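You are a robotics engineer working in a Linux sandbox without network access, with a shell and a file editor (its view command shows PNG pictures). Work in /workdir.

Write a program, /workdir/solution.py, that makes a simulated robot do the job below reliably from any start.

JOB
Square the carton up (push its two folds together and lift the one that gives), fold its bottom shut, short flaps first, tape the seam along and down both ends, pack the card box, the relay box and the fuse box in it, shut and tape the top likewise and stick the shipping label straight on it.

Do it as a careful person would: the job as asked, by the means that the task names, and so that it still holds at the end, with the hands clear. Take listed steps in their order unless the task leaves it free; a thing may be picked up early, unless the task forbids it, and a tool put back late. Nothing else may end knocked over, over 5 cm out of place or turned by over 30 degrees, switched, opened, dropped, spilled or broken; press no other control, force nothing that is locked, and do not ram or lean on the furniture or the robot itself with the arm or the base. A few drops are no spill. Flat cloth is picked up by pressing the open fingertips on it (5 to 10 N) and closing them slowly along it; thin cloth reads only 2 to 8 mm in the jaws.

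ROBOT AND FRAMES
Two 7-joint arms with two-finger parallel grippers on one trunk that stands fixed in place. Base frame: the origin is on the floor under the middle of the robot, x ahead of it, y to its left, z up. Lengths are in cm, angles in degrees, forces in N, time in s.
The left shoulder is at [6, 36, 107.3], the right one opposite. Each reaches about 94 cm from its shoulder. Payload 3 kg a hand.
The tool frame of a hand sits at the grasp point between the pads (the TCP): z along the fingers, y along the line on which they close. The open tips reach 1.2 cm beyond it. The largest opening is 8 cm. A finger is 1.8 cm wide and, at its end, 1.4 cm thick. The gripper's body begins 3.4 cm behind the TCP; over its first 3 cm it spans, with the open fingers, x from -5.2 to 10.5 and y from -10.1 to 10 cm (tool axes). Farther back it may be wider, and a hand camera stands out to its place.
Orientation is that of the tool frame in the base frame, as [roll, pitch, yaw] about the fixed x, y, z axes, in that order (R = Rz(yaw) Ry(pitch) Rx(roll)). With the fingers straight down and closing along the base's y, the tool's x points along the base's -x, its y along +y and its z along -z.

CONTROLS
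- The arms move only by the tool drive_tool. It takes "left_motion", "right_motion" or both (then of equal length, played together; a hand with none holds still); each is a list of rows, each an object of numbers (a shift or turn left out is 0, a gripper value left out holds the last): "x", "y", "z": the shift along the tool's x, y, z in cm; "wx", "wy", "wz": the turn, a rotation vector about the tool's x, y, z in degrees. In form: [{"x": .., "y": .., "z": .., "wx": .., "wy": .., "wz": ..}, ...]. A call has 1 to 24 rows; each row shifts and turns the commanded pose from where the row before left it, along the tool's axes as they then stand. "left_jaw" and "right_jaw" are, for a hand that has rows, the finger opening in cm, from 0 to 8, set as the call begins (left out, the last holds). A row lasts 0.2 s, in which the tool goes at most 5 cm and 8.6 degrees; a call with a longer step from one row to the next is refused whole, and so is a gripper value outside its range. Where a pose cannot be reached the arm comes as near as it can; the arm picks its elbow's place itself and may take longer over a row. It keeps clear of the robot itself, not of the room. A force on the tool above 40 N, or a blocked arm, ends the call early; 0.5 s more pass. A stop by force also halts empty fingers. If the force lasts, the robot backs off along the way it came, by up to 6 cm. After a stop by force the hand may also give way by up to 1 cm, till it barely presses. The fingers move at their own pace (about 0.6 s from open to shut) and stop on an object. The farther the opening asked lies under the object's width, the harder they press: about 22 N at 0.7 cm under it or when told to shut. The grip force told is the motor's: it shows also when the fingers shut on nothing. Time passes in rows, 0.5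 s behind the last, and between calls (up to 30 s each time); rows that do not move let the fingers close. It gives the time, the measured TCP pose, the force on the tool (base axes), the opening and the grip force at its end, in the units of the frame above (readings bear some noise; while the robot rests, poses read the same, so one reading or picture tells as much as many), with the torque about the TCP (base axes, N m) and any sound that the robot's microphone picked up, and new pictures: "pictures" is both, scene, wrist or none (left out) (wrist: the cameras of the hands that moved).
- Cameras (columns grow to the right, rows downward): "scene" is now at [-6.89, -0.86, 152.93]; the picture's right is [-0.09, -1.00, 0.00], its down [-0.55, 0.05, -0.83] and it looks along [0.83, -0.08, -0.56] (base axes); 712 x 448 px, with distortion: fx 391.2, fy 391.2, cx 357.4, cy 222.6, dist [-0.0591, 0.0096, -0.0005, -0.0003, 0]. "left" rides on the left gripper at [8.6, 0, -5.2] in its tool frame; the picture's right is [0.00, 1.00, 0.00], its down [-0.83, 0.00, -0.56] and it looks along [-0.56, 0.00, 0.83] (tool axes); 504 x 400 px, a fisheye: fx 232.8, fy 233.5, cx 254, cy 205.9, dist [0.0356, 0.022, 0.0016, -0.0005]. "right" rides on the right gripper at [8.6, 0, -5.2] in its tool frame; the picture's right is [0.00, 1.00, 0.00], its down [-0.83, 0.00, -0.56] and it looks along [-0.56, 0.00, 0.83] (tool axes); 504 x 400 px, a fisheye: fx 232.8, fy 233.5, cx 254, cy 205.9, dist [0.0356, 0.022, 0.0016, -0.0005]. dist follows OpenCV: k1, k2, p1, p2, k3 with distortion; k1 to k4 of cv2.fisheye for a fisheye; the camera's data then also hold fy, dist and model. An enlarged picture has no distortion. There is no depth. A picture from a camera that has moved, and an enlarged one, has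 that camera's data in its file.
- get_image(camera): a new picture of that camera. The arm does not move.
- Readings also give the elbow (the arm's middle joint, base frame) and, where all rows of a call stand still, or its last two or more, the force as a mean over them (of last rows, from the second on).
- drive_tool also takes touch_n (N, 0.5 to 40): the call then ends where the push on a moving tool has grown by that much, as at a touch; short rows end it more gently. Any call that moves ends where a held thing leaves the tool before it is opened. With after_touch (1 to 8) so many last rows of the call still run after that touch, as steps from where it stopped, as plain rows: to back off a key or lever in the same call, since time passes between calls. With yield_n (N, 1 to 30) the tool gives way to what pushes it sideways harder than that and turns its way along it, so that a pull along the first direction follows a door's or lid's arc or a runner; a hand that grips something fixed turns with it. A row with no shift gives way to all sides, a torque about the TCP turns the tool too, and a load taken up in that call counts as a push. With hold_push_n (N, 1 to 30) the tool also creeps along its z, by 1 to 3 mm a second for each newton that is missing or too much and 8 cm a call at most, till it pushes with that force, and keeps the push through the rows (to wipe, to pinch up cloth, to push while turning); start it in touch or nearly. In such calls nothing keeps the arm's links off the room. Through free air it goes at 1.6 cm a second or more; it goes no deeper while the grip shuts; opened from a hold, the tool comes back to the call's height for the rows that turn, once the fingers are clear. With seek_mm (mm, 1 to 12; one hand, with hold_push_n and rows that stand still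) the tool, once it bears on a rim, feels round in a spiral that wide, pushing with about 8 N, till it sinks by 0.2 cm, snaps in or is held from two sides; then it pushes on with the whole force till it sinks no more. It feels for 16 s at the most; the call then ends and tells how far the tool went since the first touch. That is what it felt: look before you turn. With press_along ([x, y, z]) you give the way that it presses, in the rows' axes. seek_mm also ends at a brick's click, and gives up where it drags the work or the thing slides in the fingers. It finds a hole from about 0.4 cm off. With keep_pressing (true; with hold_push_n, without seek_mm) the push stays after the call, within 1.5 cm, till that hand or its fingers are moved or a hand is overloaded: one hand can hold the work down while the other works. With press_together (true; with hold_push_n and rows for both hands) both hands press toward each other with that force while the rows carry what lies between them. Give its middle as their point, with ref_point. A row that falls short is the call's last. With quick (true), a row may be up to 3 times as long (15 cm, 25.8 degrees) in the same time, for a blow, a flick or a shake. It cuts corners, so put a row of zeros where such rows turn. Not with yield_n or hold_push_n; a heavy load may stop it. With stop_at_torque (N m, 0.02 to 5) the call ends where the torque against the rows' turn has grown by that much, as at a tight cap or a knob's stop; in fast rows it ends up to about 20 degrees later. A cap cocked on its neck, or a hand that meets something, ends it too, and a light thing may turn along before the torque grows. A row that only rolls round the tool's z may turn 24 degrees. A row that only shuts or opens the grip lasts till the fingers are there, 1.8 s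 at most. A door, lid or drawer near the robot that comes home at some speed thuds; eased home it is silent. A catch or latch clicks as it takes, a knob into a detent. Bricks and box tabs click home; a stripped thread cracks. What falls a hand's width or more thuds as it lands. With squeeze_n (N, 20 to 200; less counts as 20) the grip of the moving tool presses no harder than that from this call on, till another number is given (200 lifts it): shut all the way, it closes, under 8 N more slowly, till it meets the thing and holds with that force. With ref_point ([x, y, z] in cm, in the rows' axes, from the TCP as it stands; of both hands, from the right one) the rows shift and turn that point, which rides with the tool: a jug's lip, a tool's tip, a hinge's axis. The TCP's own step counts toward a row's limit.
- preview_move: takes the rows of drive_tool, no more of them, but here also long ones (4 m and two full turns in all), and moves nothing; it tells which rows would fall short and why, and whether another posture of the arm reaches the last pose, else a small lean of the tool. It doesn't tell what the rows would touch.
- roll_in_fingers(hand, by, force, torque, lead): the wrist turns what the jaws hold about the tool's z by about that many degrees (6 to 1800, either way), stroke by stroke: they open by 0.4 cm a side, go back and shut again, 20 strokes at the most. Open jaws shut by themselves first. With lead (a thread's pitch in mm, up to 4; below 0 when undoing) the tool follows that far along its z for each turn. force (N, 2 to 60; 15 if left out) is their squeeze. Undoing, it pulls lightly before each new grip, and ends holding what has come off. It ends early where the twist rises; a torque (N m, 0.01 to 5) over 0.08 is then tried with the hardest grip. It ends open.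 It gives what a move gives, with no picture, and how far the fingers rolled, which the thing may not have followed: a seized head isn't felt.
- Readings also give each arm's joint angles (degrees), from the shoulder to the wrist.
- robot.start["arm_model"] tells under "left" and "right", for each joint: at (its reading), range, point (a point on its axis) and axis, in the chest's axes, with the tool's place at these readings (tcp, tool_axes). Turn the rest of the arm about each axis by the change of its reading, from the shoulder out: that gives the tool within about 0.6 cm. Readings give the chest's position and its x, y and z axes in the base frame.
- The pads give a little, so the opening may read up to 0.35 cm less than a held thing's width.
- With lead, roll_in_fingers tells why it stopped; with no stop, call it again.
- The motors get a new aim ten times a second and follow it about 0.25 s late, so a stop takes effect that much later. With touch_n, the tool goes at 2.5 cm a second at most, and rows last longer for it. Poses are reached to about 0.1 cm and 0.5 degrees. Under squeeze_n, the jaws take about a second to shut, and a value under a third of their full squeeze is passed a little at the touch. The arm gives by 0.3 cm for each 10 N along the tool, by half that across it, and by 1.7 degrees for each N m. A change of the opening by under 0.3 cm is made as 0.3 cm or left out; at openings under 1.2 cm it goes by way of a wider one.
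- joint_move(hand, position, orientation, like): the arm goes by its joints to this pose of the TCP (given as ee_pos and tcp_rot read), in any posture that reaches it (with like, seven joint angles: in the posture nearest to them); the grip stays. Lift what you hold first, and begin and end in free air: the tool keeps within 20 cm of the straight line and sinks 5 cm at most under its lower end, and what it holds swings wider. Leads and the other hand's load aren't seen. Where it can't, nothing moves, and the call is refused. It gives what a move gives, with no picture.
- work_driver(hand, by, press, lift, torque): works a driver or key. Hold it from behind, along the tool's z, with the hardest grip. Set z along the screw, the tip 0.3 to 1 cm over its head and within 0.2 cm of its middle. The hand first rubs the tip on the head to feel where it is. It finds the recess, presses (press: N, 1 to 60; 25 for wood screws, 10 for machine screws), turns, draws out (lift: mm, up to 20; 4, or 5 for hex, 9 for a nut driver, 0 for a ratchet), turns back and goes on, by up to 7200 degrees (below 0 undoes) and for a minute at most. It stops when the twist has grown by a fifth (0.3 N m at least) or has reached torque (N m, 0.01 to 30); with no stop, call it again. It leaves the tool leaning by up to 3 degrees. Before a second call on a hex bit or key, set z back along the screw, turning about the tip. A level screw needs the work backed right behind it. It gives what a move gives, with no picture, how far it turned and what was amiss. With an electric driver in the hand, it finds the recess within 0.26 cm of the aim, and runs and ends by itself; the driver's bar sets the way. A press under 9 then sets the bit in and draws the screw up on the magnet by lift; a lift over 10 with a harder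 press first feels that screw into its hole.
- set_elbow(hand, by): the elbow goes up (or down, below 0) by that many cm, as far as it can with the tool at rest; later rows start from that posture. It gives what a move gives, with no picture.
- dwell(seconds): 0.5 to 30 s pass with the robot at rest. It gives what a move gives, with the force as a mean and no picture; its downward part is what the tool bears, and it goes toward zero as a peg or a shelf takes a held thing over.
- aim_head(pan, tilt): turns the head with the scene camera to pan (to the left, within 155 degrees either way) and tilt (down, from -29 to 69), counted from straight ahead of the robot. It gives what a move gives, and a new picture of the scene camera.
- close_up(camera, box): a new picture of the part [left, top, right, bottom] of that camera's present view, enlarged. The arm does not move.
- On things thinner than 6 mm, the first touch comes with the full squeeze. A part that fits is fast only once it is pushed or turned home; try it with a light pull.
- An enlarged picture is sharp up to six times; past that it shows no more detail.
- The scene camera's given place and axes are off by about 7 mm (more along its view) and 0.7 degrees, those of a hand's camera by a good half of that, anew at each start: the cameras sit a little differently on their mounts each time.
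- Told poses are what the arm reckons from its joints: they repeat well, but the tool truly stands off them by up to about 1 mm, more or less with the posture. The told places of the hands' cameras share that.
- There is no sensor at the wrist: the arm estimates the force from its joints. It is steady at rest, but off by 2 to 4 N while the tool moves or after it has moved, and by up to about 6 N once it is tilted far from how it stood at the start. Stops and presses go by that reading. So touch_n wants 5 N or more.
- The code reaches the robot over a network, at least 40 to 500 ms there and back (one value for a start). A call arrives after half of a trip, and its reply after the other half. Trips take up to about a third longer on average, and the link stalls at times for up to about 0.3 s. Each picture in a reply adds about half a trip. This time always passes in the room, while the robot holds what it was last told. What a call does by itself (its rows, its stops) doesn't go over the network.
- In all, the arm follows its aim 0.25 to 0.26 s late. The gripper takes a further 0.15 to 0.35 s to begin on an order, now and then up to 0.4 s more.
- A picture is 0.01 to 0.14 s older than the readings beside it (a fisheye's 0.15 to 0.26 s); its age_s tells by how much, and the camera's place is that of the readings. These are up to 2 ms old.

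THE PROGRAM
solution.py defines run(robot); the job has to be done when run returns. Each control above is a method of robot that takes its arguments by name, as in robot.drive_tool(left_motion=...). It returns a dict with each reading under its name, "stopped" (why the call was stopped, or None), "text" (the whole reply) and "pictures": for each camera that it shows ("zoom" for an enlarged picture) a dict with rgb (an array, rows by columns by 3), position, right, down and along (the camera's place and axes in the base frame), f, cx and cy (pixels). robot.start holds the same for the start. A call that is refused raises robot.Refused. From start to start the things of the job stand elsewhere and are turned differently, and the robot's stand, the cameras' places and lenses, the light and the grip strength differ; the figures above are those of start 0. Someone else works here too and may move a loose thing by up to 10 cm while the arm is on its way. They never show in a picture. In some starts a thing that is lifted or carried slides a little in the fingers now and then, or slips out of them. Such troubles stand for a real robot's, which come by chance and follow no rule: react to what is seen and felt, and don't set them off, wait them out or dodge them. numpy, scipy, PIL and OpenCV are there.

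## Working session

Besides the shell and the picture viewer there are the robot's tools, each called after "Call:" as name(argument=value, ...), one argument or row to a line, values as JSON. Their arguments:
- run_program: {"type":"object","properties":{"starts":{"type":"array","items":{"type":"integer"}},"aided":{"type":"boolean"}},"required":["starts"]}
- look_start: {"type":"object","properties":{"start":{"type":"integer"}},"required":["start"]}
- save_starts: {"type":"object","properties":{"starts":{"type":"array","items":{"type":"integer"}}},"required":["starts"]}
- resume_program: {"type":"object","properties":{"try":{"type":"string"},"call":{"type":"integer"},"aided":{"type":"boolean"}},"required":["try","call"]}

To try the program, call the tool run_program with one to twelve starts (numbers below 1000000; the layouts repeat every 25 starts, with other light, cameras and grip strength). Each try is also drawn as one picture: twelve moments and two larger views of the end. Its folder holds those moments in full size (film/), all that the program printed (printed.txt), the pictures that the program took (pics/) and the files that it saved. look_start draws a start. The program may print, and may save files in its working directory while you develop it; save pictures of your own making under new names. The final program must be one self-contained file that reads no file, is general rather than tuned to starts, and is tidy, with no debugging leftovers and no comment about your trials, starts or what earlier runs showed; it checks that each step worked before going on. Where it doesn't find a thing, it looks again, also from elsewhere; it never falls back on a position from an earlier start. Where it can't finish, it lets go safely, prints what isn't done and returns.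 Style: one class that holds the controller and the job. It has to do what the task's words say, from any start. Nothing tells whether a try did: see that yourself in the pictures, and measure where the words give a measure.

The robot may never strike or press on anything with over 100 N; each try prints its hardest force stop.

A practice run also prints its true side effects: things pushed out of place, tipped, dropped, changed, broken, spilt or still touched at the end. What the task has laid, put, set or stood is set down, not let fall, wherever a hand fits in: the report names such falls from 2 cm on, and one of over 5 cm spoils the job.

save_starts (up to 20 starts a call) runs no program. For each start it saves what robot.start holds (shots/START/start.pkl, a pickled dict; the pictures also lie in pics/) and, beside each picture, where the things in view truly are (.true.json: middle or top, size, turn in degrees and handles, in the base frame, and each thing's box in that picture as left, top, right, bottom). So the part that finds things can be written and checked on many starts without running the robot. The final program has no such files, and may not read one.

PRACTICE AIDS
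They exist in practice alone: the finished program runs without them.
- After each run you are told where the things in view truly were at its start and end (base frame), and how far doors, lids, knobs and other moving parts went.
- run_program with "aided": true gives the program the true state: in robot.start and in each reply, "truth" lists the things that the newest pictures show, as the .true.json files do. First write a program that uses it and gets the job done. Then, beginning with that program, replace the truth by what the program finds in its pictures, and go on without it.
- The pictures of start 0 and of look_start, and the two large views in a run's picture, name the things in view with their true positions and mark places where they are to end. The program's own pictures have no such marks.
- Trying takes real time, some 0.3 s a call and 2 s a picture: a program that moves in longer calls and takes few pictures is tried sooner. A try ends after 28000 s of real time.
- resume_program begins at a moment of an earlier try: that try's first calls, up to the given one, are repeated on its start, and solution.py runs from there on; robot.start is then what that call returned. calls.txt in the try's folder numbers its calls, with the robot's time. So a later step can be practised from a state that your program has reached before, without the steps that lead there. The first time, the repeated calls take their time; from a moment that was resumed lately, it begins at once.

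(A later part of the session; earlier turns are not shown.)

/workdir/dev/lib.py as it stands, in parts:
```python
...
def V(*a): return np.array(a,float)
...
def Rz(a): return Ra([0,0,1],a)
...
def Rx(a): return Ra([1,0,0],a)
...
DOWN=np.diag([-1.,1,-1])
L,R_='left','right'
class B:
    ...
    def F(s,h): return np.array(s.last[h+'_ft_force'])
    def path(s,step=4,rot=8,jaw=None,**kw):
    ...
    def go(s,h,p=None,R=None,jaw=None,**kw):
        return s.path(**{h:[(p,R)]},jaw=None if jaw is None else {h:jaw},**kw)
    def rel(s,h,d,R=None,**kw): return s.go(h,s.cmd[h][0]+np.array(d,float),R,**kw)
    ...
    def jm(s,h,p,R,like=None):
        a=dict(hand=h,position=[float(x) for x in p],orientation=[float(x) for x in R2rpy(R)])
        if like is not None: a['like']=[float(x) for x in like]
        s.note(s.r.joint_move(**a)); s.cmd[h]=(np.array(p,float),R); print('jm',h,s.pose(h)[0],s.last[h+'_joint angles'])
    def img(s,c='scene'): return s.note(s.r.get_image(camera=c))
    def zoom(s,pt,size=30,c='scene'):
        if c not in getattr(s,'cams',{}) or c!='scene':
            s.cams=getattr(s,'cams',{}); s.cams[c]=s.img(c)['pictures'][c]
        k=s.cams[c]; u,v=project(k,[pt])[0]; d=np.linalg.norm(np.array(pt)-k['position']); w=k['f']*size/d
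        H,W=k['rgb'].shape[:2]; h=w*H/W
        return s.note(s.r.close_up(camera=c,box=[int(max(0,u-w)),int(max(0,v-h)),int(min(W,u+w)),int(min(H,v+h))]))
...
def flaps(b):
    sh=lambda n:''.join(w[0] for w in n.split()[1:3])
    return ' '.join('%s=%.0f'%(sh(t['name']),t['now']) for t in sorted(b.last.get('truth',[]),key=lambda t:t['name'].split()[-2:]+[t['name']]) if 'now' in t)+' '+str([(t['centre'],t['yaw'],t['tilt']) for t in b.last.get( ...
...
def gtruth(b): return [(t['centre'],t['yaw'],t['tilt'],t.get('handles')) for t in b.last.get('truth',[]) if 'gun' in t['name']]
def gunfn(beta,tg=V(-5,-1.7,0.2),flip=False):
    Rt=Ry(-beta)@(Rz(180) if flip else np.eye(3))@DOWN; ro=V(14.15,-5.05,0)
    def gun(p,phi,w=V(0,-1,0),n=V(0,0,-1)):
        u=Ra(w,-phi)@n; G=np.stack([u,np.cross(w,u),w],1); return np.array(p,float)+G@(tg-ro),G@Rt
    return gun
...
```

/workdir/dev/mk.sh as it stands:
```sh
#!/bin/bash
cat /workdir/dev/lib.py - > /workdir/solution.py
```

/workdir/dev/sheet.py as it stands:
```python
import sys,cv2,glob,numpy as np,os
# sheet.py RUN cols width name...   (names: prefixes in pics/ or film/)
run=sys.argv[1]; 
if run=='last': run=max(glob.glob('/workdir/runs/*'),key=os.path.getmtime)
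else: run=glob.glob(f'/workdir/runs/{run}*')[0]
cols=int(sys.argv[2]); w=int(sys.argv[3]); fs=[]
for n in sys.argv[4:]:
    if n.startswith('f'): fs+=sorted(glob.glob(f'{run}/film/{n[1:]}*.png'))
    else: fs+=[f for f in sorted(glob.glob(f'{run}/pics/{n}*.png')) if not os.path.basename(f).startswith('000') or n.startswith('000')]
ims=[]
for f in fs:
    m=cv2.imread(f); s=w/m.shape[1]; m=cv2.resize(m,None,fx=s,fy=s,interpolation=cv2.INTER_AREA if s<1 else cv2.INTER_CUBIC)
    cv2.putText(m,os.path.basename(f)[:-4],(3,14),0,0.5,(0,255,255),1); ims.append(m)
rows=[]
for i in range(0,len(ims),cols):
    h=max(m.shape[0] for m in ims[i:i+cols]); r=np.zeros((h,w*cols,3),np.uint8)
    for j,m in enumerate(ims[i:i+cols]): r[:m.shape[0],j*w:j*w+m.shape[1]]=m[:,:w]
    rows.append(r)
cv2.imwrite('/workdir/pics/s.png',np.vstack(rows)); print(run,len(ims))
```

View /workdir/pics/s.png

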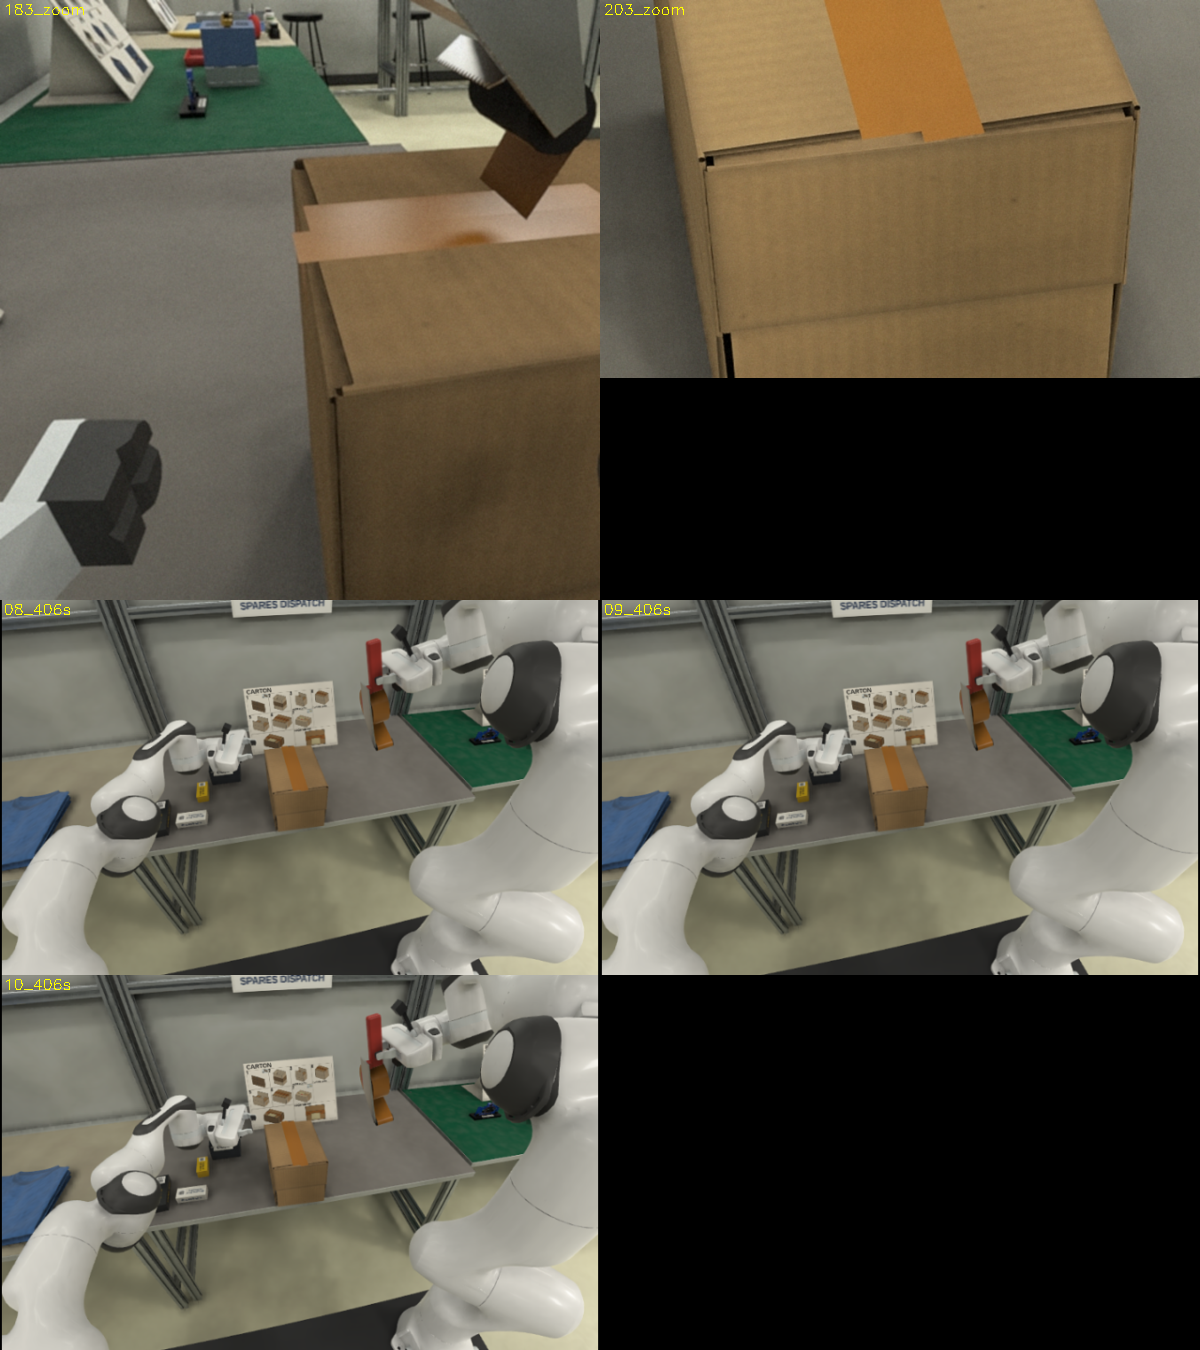

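```bash
cd /workdir
dev/mk.sh <<'E'
def run(robot):
    b=B(robot); b.v=False; gun=gunfn(16); Y=-14.1
    RL=Rx(-35)@Rz(-90)@DOWN; hp=lambda z:(V(70,-8.3,z)-RL@V(.9,0,1.15),RL)
    b.go(L,V(62,10,108)); b.jm(L,V(64,8,108),RL,like=[0,30,20,100,-30,50,-70]); b.go(L,*hp(96),jaw=6); b.go(L,*hp(92.4),step=1); print(b.F(L))
    G=lambda x,z,lean:gun([x,Y,z],-lean)
    def m(*w,**kw):
        b.snd=''; b.path(right=[G(*a) for a in w],step=1,rot=4,**kw); print(w[-1],b.F(R_),b.F(L),b.last['right_moment'],b.last['right_grip_width'],b.snd)
    m((69,94.6,5),(69,93.6,5)); m((62,93.6,10)); m((54.5,93.6,15)); m((53.3,94,25),(52.4,93.3,40),(52.3,92,55),(52.3,91.6,60)); m((53.3,91.6,60)); m((53.3,89,60)); m((53.3,86.5,60)); print('n',robot._n)
    for lean in (52,46,40,34,28,22):
        m((53.1,86.5,lean))
        if 'snap' in b.snd: break
    m((51,86.5,lean)); m((48,88,lean)); m((46,95,lean));  m((46,100,lean)); b.go(R_,*gun([56,-36,105],0)); b.zoom([54,-14,90],12); print(gtruth(b),flaps(b))
E
```

```text
(no output)
```

Call:
resume_program(
  try="029_start10",
  call=137,
  aided=true,
)

```text
start 10: the program ran to its end; ended at 415 s after 21 calls; force stops 0; side effects: sp carton front bottom is still touched; sp gun is still touched; picture: runs/032_start10/film.png
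truly, at the start (base frame, cm): carton middle [73.8, -13.5, 74.2], turned -90.0 degrees; card box middle [68.3, 5.0, 75.8], turned 4.0 degrees; carton inside top [69.3, -13.5, 82.8], turned -90.0 degrees; relay box middle [65.6, 23.7, 75.4], turned 89.0 degrees; fuse box middle [79.4, 20.5, 75.6], turned 2.0 degrees; shipping label middle [86.8, 11.0, 81.5], turned -90.0 degrees; carton back bottom flap middle [64.4, -30.5, 75.2], turned to 0.0 degrees (shut 90.0, open 0.0); carton right bottom flap middle [64.8, -34.0, 74.5], turned to -0.0 degrees (shut 90.0, open 0.0); carton back wall middle [73.8, -30.5, 75.2], turned to 178.0 degrees (shut 90.0, open 0.0); carton front bottom flap middle [64.4, -13.5, 74.2], turned to 0.0 degrees (shut 90.0, open 0.0); carton left bottom flap middle [64.8, -10.0, 74.9], turned to 0.0 degrees (shut 90.0, open 0.0); carton left wall middle [73.8, -10.0, 74.9], turned to 2.0 degrees (shut 90.0, open 0.0); carton back top flap middle [83.2, -30.5, 75.2], turned to 0.0 degrees (shut 90.0, open 0.0); carton front top flap middle [83.2, -13.5, 74.2], turned to 0.0 degrees (shut 90.0, open 0.0); carton left top flap middle [82.8, -10.0, 74.9], turned to 0.0 degrees (shut 90.0, open 0.0); red tape gun middle [75.7, -55.6, 76.9], turned 10.0 degrees
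truly, at the end (base frame, cm): carton middle [66.5, -5.4, 87.6], turned -180.0 degrees; card box middle [68.0, 35.0, 75.8], turned 4.0 degrees; carton inside top [66.5, -14.1, 92.1], turned -180.0 degrees; relay box middle [65.6, 23.7, 75.4], turned 89.0 degrees; fuse box middle [79.4, 20.5, 75.6], turned 2.0 degrees; shipping label middle [86.8, 11.2, 81.5], turned -91.0 degrees; carton front bottom flap middle [66.5, -9.7, 92.7], turned to 90.4 degrees (shut 90.0, open 0.0); carton left bottom flap middle [74.1, -13.9, 91.8], turned to 96.5 degrees (shut 90.0, open 0.0); red tape gun middle [61.0, -35.9, 119.3], turned -95.0 degrees; carton back bottom flap middle [65.9, -18.4, 92.7], turned to 90.3 degrees (shut 90.0, open 0.0); carton left wall middle [78.4, -14.0, 87.6], turned to 87.7 degrees (shut 90.0, open 0.0); carton right bottom flap middle [58.3, -14.3, 92.1], turned to 92.3 degrees (shut 90.0, open 0.0); carton back wall middle [66.0, -22.8, 87.6], turned to 92.3 degrees (shut 90.0, open 0.0); carton front top flap middle [66.5, -5.6, 78.3], turned to 2.3 degrees (shut 90.0, open 0.0); carton right wall middle [54.0, -14.2, 87.6], turned to 87.7 degrees (shut 90.0, open 0.0); carton left top flap middle [78.4, -14.0, 78.7], turned to 0.0 degrees (shut 90.0, open 0.0)
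truly, parts that move: carton back bottom flap turns from 90 (shut) to 0 (open) degrees: 0 at the start, 0 to 90.3 on the way, 90.3 at the end; carton right bottom flap turns from 90 (shut) to 0 (open) degrees: -0 at the start, -0 to 92.3 on the way, 92.3 at the end; carton back wall turns from 90 (shut) to 0 (open) degrees: 178 at the start, 92.3 to 178 on the way, 92.3 at the end; carton front bottom flap turns from 90 (shut) to 0 (open) degrees: 0 at the start, 0 to 90.4 on the way, 90.4 at the end; carton left bottom flap turns from 90 (shut) to 0 (open) degrees: 0 at the start, 0 to 96.5 on the way, 96.5 at the end; carton left wall turns from 90 (shut) to 0 (open) degrees: 2 at the start, 2 to 87.7 on the way, 87.7 at the end; carton back top flap turns from 90 (shut) to 0 (open) degrees: 0 at the start, 0 to 0 on the way, 0 at the end; carton front top flap turns from 90 (shut) to 0 (open) degrees: 0 at the start, 0 to 2.3 on the way, 2.3 at the end
jm left [ 64.03   7.96 108.01] [-39.5, 23.0, 64.9, 109.5, 16.1, 47.9, -78.5]
[ 3.3 -0.4  9.3]
(69, 93.6, 5) [1.8 0.3 4.3] [ 2.9 -1.1  9.3] [-0.06, 0.55, 0.38] 2.2 |
(62, 93.6, 10) [3.7 0.8 4.4] [ 3.2 -1.5  8.9] [0.24, 0.18, 0.37] 2.2 rip, rip|
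(54.5, 93.6, 15) [3.3 1.6 4.4] [ 2.9 -1.3  8.4] [0.09, 0.01, 0.28] 2.2 rip, rip|
(52.3, 91.6, 60) [ 2.7  1.3 -4.4] [ 2.5 -1.2  8.9] [0.2, 0.61, 0.15] 2.2 |
(53.3, 91.6, 60) [-5.   0.3 -4.1] [ 1.8 -1.   9.4] [0.05, 1.01, 0.09] 2.2 rip|
(53.3, 89, 60) [-1.8  2.3 -3.3] [ 2.3 -1.4  8.7] [-0.01, 0.93, 0.25] 2.22 rip|
(53.3, 86.5, 60) [-1.5 -0.2 -2.8] [ 1.6 -0.8  9.2] [-0.09, 0.84, 0.22] 2.24 |
n 12
(53.1, 86.5, 52) [ 1.8  0.9 -5.5] [ 0.8 -0.8  9. ] [0.0, 0.35, 0.16] 2.24 |
(53.1, 86.5, 46) [ 1.   1.1 -4.3] [ 1.  -0.9  9.2] [0.07, 0.62, 0.05] 2.24 |
(53.1, 86.5, 40) [-6.5  1.2  0.4] [ 1.9 -0.6  8.8] [-0.12, 0.67, -0.24] 2.24 snap|
(51, 86.5, 40) [ 2.   1.6 -4.9] [ 1.5 -0.2  9.1] [0.13, 0.17, 0.25] 2.24 |
(48, 88, 40) [ 2.1  1.3 -5.2] [ 2.6 -0.8  8.2] [0.19, 0.39, 0.29] 2.24 |
(46, 95, 40) [ 1.4  1.3 -5.6] [ 1.6 -0.5  9. ] [0.24, 0.36, -0.04] 2.24 |
(46, 100, 40) [ 1.3  1.  -4.9] [ 1.6 -0.5  9. ] [-0.05, 0.38, 0.05] 2.24 |
[([61.0, -35.9, 119.3], -98.0, 89, [[59.3, -35.8, 128.7]])] bw=92 bb=90 fb=90 lb=96 rb=92 lw=88 rw=88 ft=2 lt=0 [([66.5, -5.4, 87.6], -180.0, 90)]
```

```bash
cd /workdir; tail -1 runs/032*/calls.txt; python3 dev/sheet.py last 2 600 '2*zoom' f06
```

```text
158 415.0 s close_up
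/workdir/runs/032_start10 2
```

View /workdir/pics/s.png

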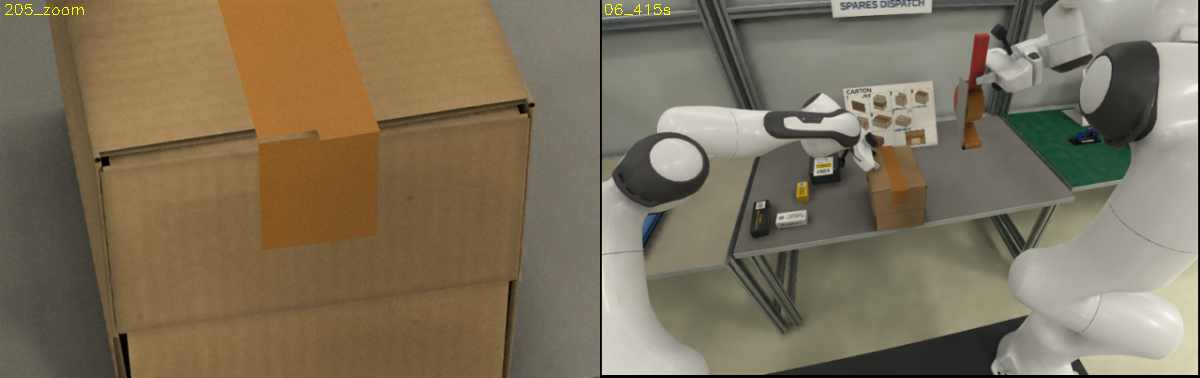

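```bash
cd /workdir
dev/mk.sh <<'E'
def run(robot):
    b=B(robot); b.v=False; gun=gunfn(16); Y=-14.1
    b.rel(L,[0,10,8]); b.go(R_,*gun([64,Y,100],0))
    def trial(phi,z,tilt=0,off=0):
        w=Rx(tilt)@V(0,-1,0); n=Rx(tilt)@V(0,0,-1); G=lambda x,z:gun([x,Y+off,z+2.5*abs(math.sin(math.radians(tilt)))],phi,w,n)
        b.go(R_,*G(65,98),step=2); b.go(R_,*G(65,94.8),step=1); f0=b.F(R_); b.snd=''; b.go(R_,*G(65,z),step=.4); f=b.F(R_)-f0
        b.go(R_,*G(61,z),step=.7); f2=b.F(R_)-f0; b.go(R_,*G(60,97),step=1); b.snd+='UP'
        for zz in (100,103,106,112): b.go(R_,*G(60,zz))
        print(phi,z,tilt,off,f,f2,b.snd,b.last['right_grip_width'])
    for a in ((0,93.5,6),(0,93.5,0,1.5),(0,93.5,0,-2.2),(-60,93.0),(-75,92.8),(-88,92.7)): trial(*a)
    b.img(); print(gtruth(b))
E
```

```text
(no output)
```

Call:
resume_program(
  try="032_start10",
  call=158,
  aided=true,
)

```text
start 10: the program ran to its end; ended at 498 s after 57 calls; force stops 0; side effects: sp gun is still touched; picture: runs/033_start10/film.png
truly, at the start (base frame, cm): carton middle [73.8, -13.5, 74.2], turned -90.0 degrees; card box middle [68.3, 5.0, 75.8], turned 4.0 degrees; carton inside top [69.3, -13.5, 82.8], turned -90.0 degrees; relay box middle [65.6, 23.7, 75.4], turned 89.0 degrees; fuse box middle [79.4, 20.5, 75.6], turned 2.0 degrees; shipping label middle [86.8, 11.0, 81.5], turned -90.0 degrees; carton back bottom flap middle [64.4, -30.5, 75.2], turned to 0.0 degrees (shut 90.0, open 0.0); carton right bottom flap middle [64.8, -34.0, 74.5], turned to -0.0 degrees (shut 90.0, open 0.0); carton back wall middle [73.8, -30.5, 75.2], turned to 178.0 degrees (shut 90.0, open 0.0); carton front bottom flap middle [64.4, -13.5, 74.2], turned to 0.0 degrees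 (shut 90.0, open 0.0); carton left bottom flap middle [64.8, -10.0, 74.9], turned to 0.0 degrees (shut 90.0, open 0.0); carton left wall middle [73.8, -10.0, 74.9], turned to 2.0 degrees (shut 90.0, open 0.0); carton back top flap middle [83.2, -30.5, 75.2], turned to 0.0 degrees (shut 90.0, open 0.0); carton front top flap middle [83.2, -13.5, 74.2], turned to 0.0 degrees (shut 90.0, open 0.0); carton left top flap middle [82.8, -10.0, 74.9], turned to 0.0 degrees (shut 90.0, open 0.0); red tape gun middle [75.7, -55.6, 76.9], turned 10.0 degrees
truly, at the end (base frame, cm): carton middle [66.4, -5.2, 87.6], turned -180.0 degrees; card box middle [68.0, 35.0, 75.8], turned 4.0 degrees; carton inside top [66.4, -13.8, 92.1], turned -180.0 degrees; relay box middle [65.6, 23.7, 75.4], turned 89.0 degrees; fuse box middle [79.4, 20.5, 75.6], turned 2.0 degrees; shipping label middle [86.8, 11.2, 81.5], turned -91.0 degrees; red tape gun middle [46.0, -13.9, 117.7], turned -1.0 degrees; carton front bottom flap middle [66.4, -9.5, 92.7], turned to 90.4 degrees (shut 90.0, open 0.0); carton left bottom flap middle [74.0, -13.6, 91.8], turned to 96.5 degrees (shut 90.0, open 0.0); carton right bottom flap middle [58.2, -14.0, 92.2], turned to 92.2 degrees (shut 90.0, open 0.0); carton back bottom flap middle [65.8, -18.2, 92.7], turned to 90.3 degrees (shut 90.0, open 0.0); carton left wall middle [78.3, -13.8, 87.6], turned to 87.7 degrees (shut 90.0, open 0.0); carton front top flap middle [66.4, -5.3, 78.3], turned to 2.4 degrees (shut 90.0, open 0.0); carton right wall middle [53.9, -13.9, 87.6], turned to 87.7 degrees (shut 90.0, open 0.0); carton back wall middle [65.8, -22.5, 87.6], turned to 92.3 degrees (shut 90.0, open 0.0); carton left top flap middle [78.3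, -13.8, 78.7], turned to 0.0 degrees (shut 90.0, open 0.0)
truly, parts that move: carton back bottom flap turns from 90 (shut) to 0 (open) degrees: 0 at the start, 0 to 90.3 on the way, 90.3 at the end; carton right bottom flap turns from 90 (shut) to 0 (open) degrees: -0 at the start, -0 to 92.3 on the way, 92.2 at the end; carton back wall turns from 90 (shut) to 0 (open) degrees: 178 at the start, 92.3 to 178 on the way, 92.3 at the end; carton front bottom flap turns from 90 (shut) to 0 (open) degrees: 0 at the start, 0 to 90.4 on the way, 90.4 at the end; carton left bottom flap turns from 90 (shut) to 0 (open) degrees: 0 at the start, 0 to 96.5 on the way, 96.5 at the end; carton left wall turns from 90 (shut) to 0 (open) degrees: 2 at the start, 2 to 87.7 on the way, 87.7 at the end; carton back top flap turns from 90 (shut) to 0 (open) degrees: 0 at the start, 0 to 0 on the way, 0 at the end; carton front top flap turns from 90 (shut) to 0 (open) degrees: 0 at the start, 0 to 2.4 on the way, 2.4 at the end
0 93.5 6 0 [1.4 1.  9.1] [2.2 0.8 8.5] rip|rip||UP|snap||| 2.2
0 93.5 0 1.5 [ 0.6 -0.6 10.1] [ 2.1 -0.3  9.2] rip|rip||UP|snap||| 2.2
0 93.5 0 -2.2 [ 1.9 -0.2 12.7] [ 2.7 -1.  10.6] |||UP|||| 2.2
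-60 93.0 0 0 [-0.7  0.   8.5] [3.2 0.7 5.9] rip|rip||UP|snap||| 2.2
-75 92.8 0 0 [-0.8  0.9  7. ] [2.3 0.6 4.9] rip|rip||UP|snap||| 2.2
-88 92.7 0 0 [0.2 0.7 8.2] [ 2.5 -0.8  6.8] rip|rip||UP|snap||| 2.2
[([46.0, -13.9, 117.6], -1.0, 90, [[36.6, -13.8, 116.3]])]
```

```bash
cd /workdir; echo ------; cat dev/lib.py; echo -----; cat dev/mk.sh; ls runs
```

```text
------
import numpy as np, cv2, math
from scipy.spatial.transform import Rotation as Rot, Slerp
np.set_printoptions(precision=2,suppress=True,linewidth=200)
def rpy2R(r): return Rot.from_euler('xyz', r, degrees=True).as_matrix()
def R2rpy(R): return Rot.from_matrix(R).as_euler('xyz', degrees=True)
def V(*a): return np.array(a,float)
def unit(v): v=np.array(v,float); return v/np.linalg.norm(v)
def frame(z, y=None, x=None):
    z=unit(z)
    if y is not None:
        y=np.array(y,float); y=unit(y-z*(y@z)); x=np.cross(y,z)
    else:
        x=np.array(x,float); x=unit(x-z*(x@z)); y=np.cross(z,x)
    return np.stack([x,y,z],1)
def Ra(ax,a): return Rot.from_rotvec(unit(ax)*math.radians(a)).as_matrix()
def Rz(a): return Ra([0,0,1],a)
def Ry(a): return Ra([0,1,0],a)
def Rx(a): return Ra([1,0,0],a)
def ang(Ra_,Rb): return math.degrees(Rot.from_matrix(Ra_.T@Rb).magnitude())
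DOWN=np.diag([-1.,1,-1])
L,R_='left','right'
class B:
    def __init__(s,robot):
        s.r=robot; s.last=robot.start; s.T={}; s.note(robot.start)
        s.cmd={h:s.pose(h) for h in('left','right')}; s.v=True
    def note(s,r):
        if 'left_ee_pos' in r: s.last=r
        for t in r.get('truth') or []: s.T[t['name']]=t
        return r
    def pose(s,h): return np.array(s.last[h+'_ee_pos'],float), rpy2R(s.last[h+'_tcp_rot'])
    def F(s,h): return np.array(s.last[h+'_ft_force'])
    def path(s,step=4,rot=8,jaw=None,**kw):
        ways={h:kw.pop(h) for h in (L,R_) if h in kw}
        ways={h:[(s.cmd[h][0] if w[0] is None else np.array(w[0],float),w[1]) for w in ws] for h,ws in ways.items()}
        n=max(len(w) for w in ways.values()); P={h:[s.cmd[h]] for h in ways}
        for i in range(n):
            tg={}
            for h,w in ways.items():
                p,R=w[min(i,len(w)-1)]; tg[h]=(p,P[h][-1][1] if R is None else R)
            k=max(max(1,math.ceil(max(np.linalg.norm(tg[h][0]-P[h][-1][0])/step,ang(tg[h][1],P[h][-1][1])/rot)-1e-6)) for h in ways)
            for h in ways:
                p0,R0=P[h][-1]; rv=Rot.from_matrix(R0.T@tg[h][1]).as_rotvec()
                for j in range(1,k+1): P[h].append((p0+(tg[h][0]-p0)*j/k,R0@Rot.from_rotvec(rv*j/k).as_matrix()))
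        N=len(next(iter(P.values())))-1; pic=kw.pop('pictures',None)
        for i in range(0,N,24):
            a={}
            for h in ways:
                rows=[]
                for j in range(i,min(N,i+24)):
                    (p0,R0),(p1,R1)=P[h][j],P[h][j+1]; l=R0.T@(p1-p0); w=np.degrees(Rot.from_matrix(R0.T@R1).as_rotvec())
                    rows.append(dict(zip(('x','y','z','wx','wy','wz'),map(float,[*l,*w]))))
                a[h+'_motion']=rows
                if jaw and h in jaw: a[h+'_jaw']=jaw[h]
            if pic and i+24>=N: a['pictures']=pic
            s.note(s.r.drive_tool(**a,**kw)); s.snd=getattr(s,'snd','')+heard(s)+'|'
            if s.last['stopped']:
                print('STOP',s.last['stopped'])
                for h in ways: s.cmd[h]=s.pose(h)
                break
            for h in ways: s.cmd[h]=P[h][min(N,i+24)]
        for h in ways:
            e=s.pose(h)[0]-P[h][-1][0]; ea=ang(s.pose(h)[1],P[h][-1][1])
            if s.v: print('#%d'%s.r._n,h[0],'at',s.pose(h)[0],'err',e,'%.1f'%ea,'F',s.F(h),'M',s.last[h+'_moment'],'w',s.last[h+'_grip_width'],s.last[h+'_finger_force'])
            if (np.linalg.norm(e)>1.5 or ea>5 or 'hold_push_n' in kw) : s.cmd[h]=s.pose(h)
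        s.extra(('out of reach','leant'))
        return s.last
    def extra(s,keys=None):
        for l in s.last['text'].split('\n'):
            if keys is not None:
                if any(k in l for k in keys): print('   >',l)
            elif not l.startswith(('left_','right_','clock','chest','head','truth','left joints','right joints')): print('   >',l[:300])
    def go(s,h,p=None,R=None,jaw=None,**kw):
        return s.path(**{h:[(p,R)]},jaw=None if jaw is None else {h:jaw},**kw)
    def rel(s,h,d,R=None,**kw): return s.go(h,s.cmd[h][0]+np.array(d,float),R,**kw)
    def grip(s,h,w,**kw): return s.go(h,None,None,jaw=w,**kw)
    def jm(s,h,p,R,like=None):
        a=dict(hand=h,position=[float(x) for x in p],orientation=[float(x) for x in R2rpy(R)])
        if like is not None: a['like']=[float(x) for x in like]
        s.note(s.r.joint_move(**a)); s.cmd[h]=(np.array(p,float),R); print('jm',h,s.pose(h)[0],s.last[h+'_joint angles'])
    def img(s,c='scene'): return s.note(s.r.get_image(camera=c))
    def zoom(s,pt,size=30,c='scene'):
        if c not in getattr(s,'cams',{}) or c!='scene':
            s.cams=getattr(s,'cams',{}); s.cams[c]=s.img(c)['pictures'][c]
        k=s.cams[c]; u,v=project(k,[pt])[0]; d=np.linalg.norm(np.array(pt)-k['position']); w=k['f']*size/d
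        H,W=k['rgb'].shape[:2]; h=w*H/W
        return s.note(s.r.close_up(camera=c,box=[int(max(0,u-w)),int(max(0,v-h)),int(min(W,u+w)),int(min(H,v+h))]))
    def head(s,pan,tilt):
        r=s.note(s.r.aim_head(pan=pan,tilt=tilt)); s.cams=getattr(s,'cams',{}); s.cams['scene']=r['pictures']['scene']
    def state(s):
        o=[]
        for n,t in s.T.items():
            if 'now' in t: o.append('%s %.1f'%(n.replace('carton ',''),t['now']))
        print('   ST',', '.join(sorted(o)),'|',{k:v for k,v in s.T.get('carton',{}).items() if k in('centre','yaw','tilt')})
def project(k,P):
    P=np.array(P,float)-k['position']; x,y,z=P@k['right'],P@k['down'],P@k['along']
    d=k.get('dist'); fy=k.get('fy',k['f'])
    if k.get('model')=='fisheye':
        r=np.hypot(x,y); t=np.arctan2(r,z); td=t*(1+d[0]*t**2+d[1]*t**4+d[2]*t**6+d[3]*t**8); a,b=x/r*td,y/r*td
    else:
        a,b=x/z,y/z
        if d is not None:
            r2=a*a+b*b; g=1+d[0]*r2+d[1]*r2*r2; a,b=a*g+2*d[2]*a*b+d[3]*(r2+2*a*a),b*g+d[2]*(r2+2*b*b)+2*d[3]*a*b
    return np.stack([k['f']*a+k['cx'],fy*b+k['cy']],-1)
def lookat(cam,tg,xdir):
    """tool pose that puts the hand camera at cam, looking at tg; xdir: rough direction of tool x"""
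    al=unit(np.array(tg,float)-cam); up=np.array(xdir,float); up=unit(up-al*(up@al))
    Cw=np.stack([np.cross(-up,al),-up,al],1); Ct=np.array([[0,1,0],[-.829,0,-.559],[-.559,0,.829]]).T
    R=Rot.from_matrix(Cw@Ct.T).as_matrix(); return np.array(cam,float)-R@V(8.6,0,-5.2),R
def walls(b):
    return ' '.join('%s=%.1f'%(t['name'].replace('carton ','').replace(' ','_'),t['now']) for t in b.last.get('truth',[]) if 'wall' in t['name'])
def flaps(b):
    sh=lambda n:''.join(w[0] for w in n.split()[1:3])
    return ' '.join('%s=%.0f'%(sh(t['name']),t['now']) for t in sorted(b.last.get('truth',[]),key=lambda t:t['name'].split()[-2:]+[t['name']]) if 'now' in t)+' '+str([(t['centre'],t['yaw'],t['tilt']) for t in b.last.get('truth',[]) if t['name']=='carton'])
def edgepose(y,z,t,side,X):
    "pose whose leading tip edge is at (X,y,z); side=+1 left hand; t tilt, tips leading"
    R=Rx(-side*t)@Rz(-side*90)@DOWN
    return V(X,y,z)-R@V(-.9,0,1.2),R
def gtruth(b): return [(t['centre'],t['yaw'],t['tilt'],t.get('handles')) for t in b.last.get('truth',[]) if 'gun' in t['name']]
def gunfn(beta,tg=V(-5,-1.7,0.2),flip=False):
    Rt=Ry(-beta)@(Rz(180) if flip else np.eye(3))@DOWN; ro=V(14.15,-5.05,0)
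    def gun(p,phi,w=V(0,-1,0),n=V(0,0,-1)):
        u=Ra(w,-phi)@n; G=np.stack([u,np.cross(w,u),w],1); return np.array(p,float)+G@(tg-ro),G@Rt
    return gun
def sq(h,c,rho,half,yaw=0,off=V(0,0,0)):
    s=1 if h==L else -1
    R=Rz(yaw)@Ry(rho)@frame([0,-s,0],x=[0,0,1])   # rho=0 camera up ; rho=-90 camera toward robot
    return V(*c)+Rz(yaw)@(V(0,s*(half+1.2),0)+off),R
def heard(b): return ' '.join(l.split('heard:')[1].strip() for l in b.last['text'].split('\n') if 'heard:' in l)
-----
#!/bin/bash
cat /workdir/dev/lib.py - > /workdir/solution.py
003_start3
004_start3
005_start10
006_start10
007_start10
008_start10
009_start10
010_start10
011_start10
012_start10
013_start10
014_start10
015_start10
016_start10
017_start10
018_start10
019_start10
020_start10
021_start10
022_start10
023_start10
024_start10
025_start10
026_start10
027_start10
028_start10
029_start10
030_start10
031_start10
032_start10
033_start10
```

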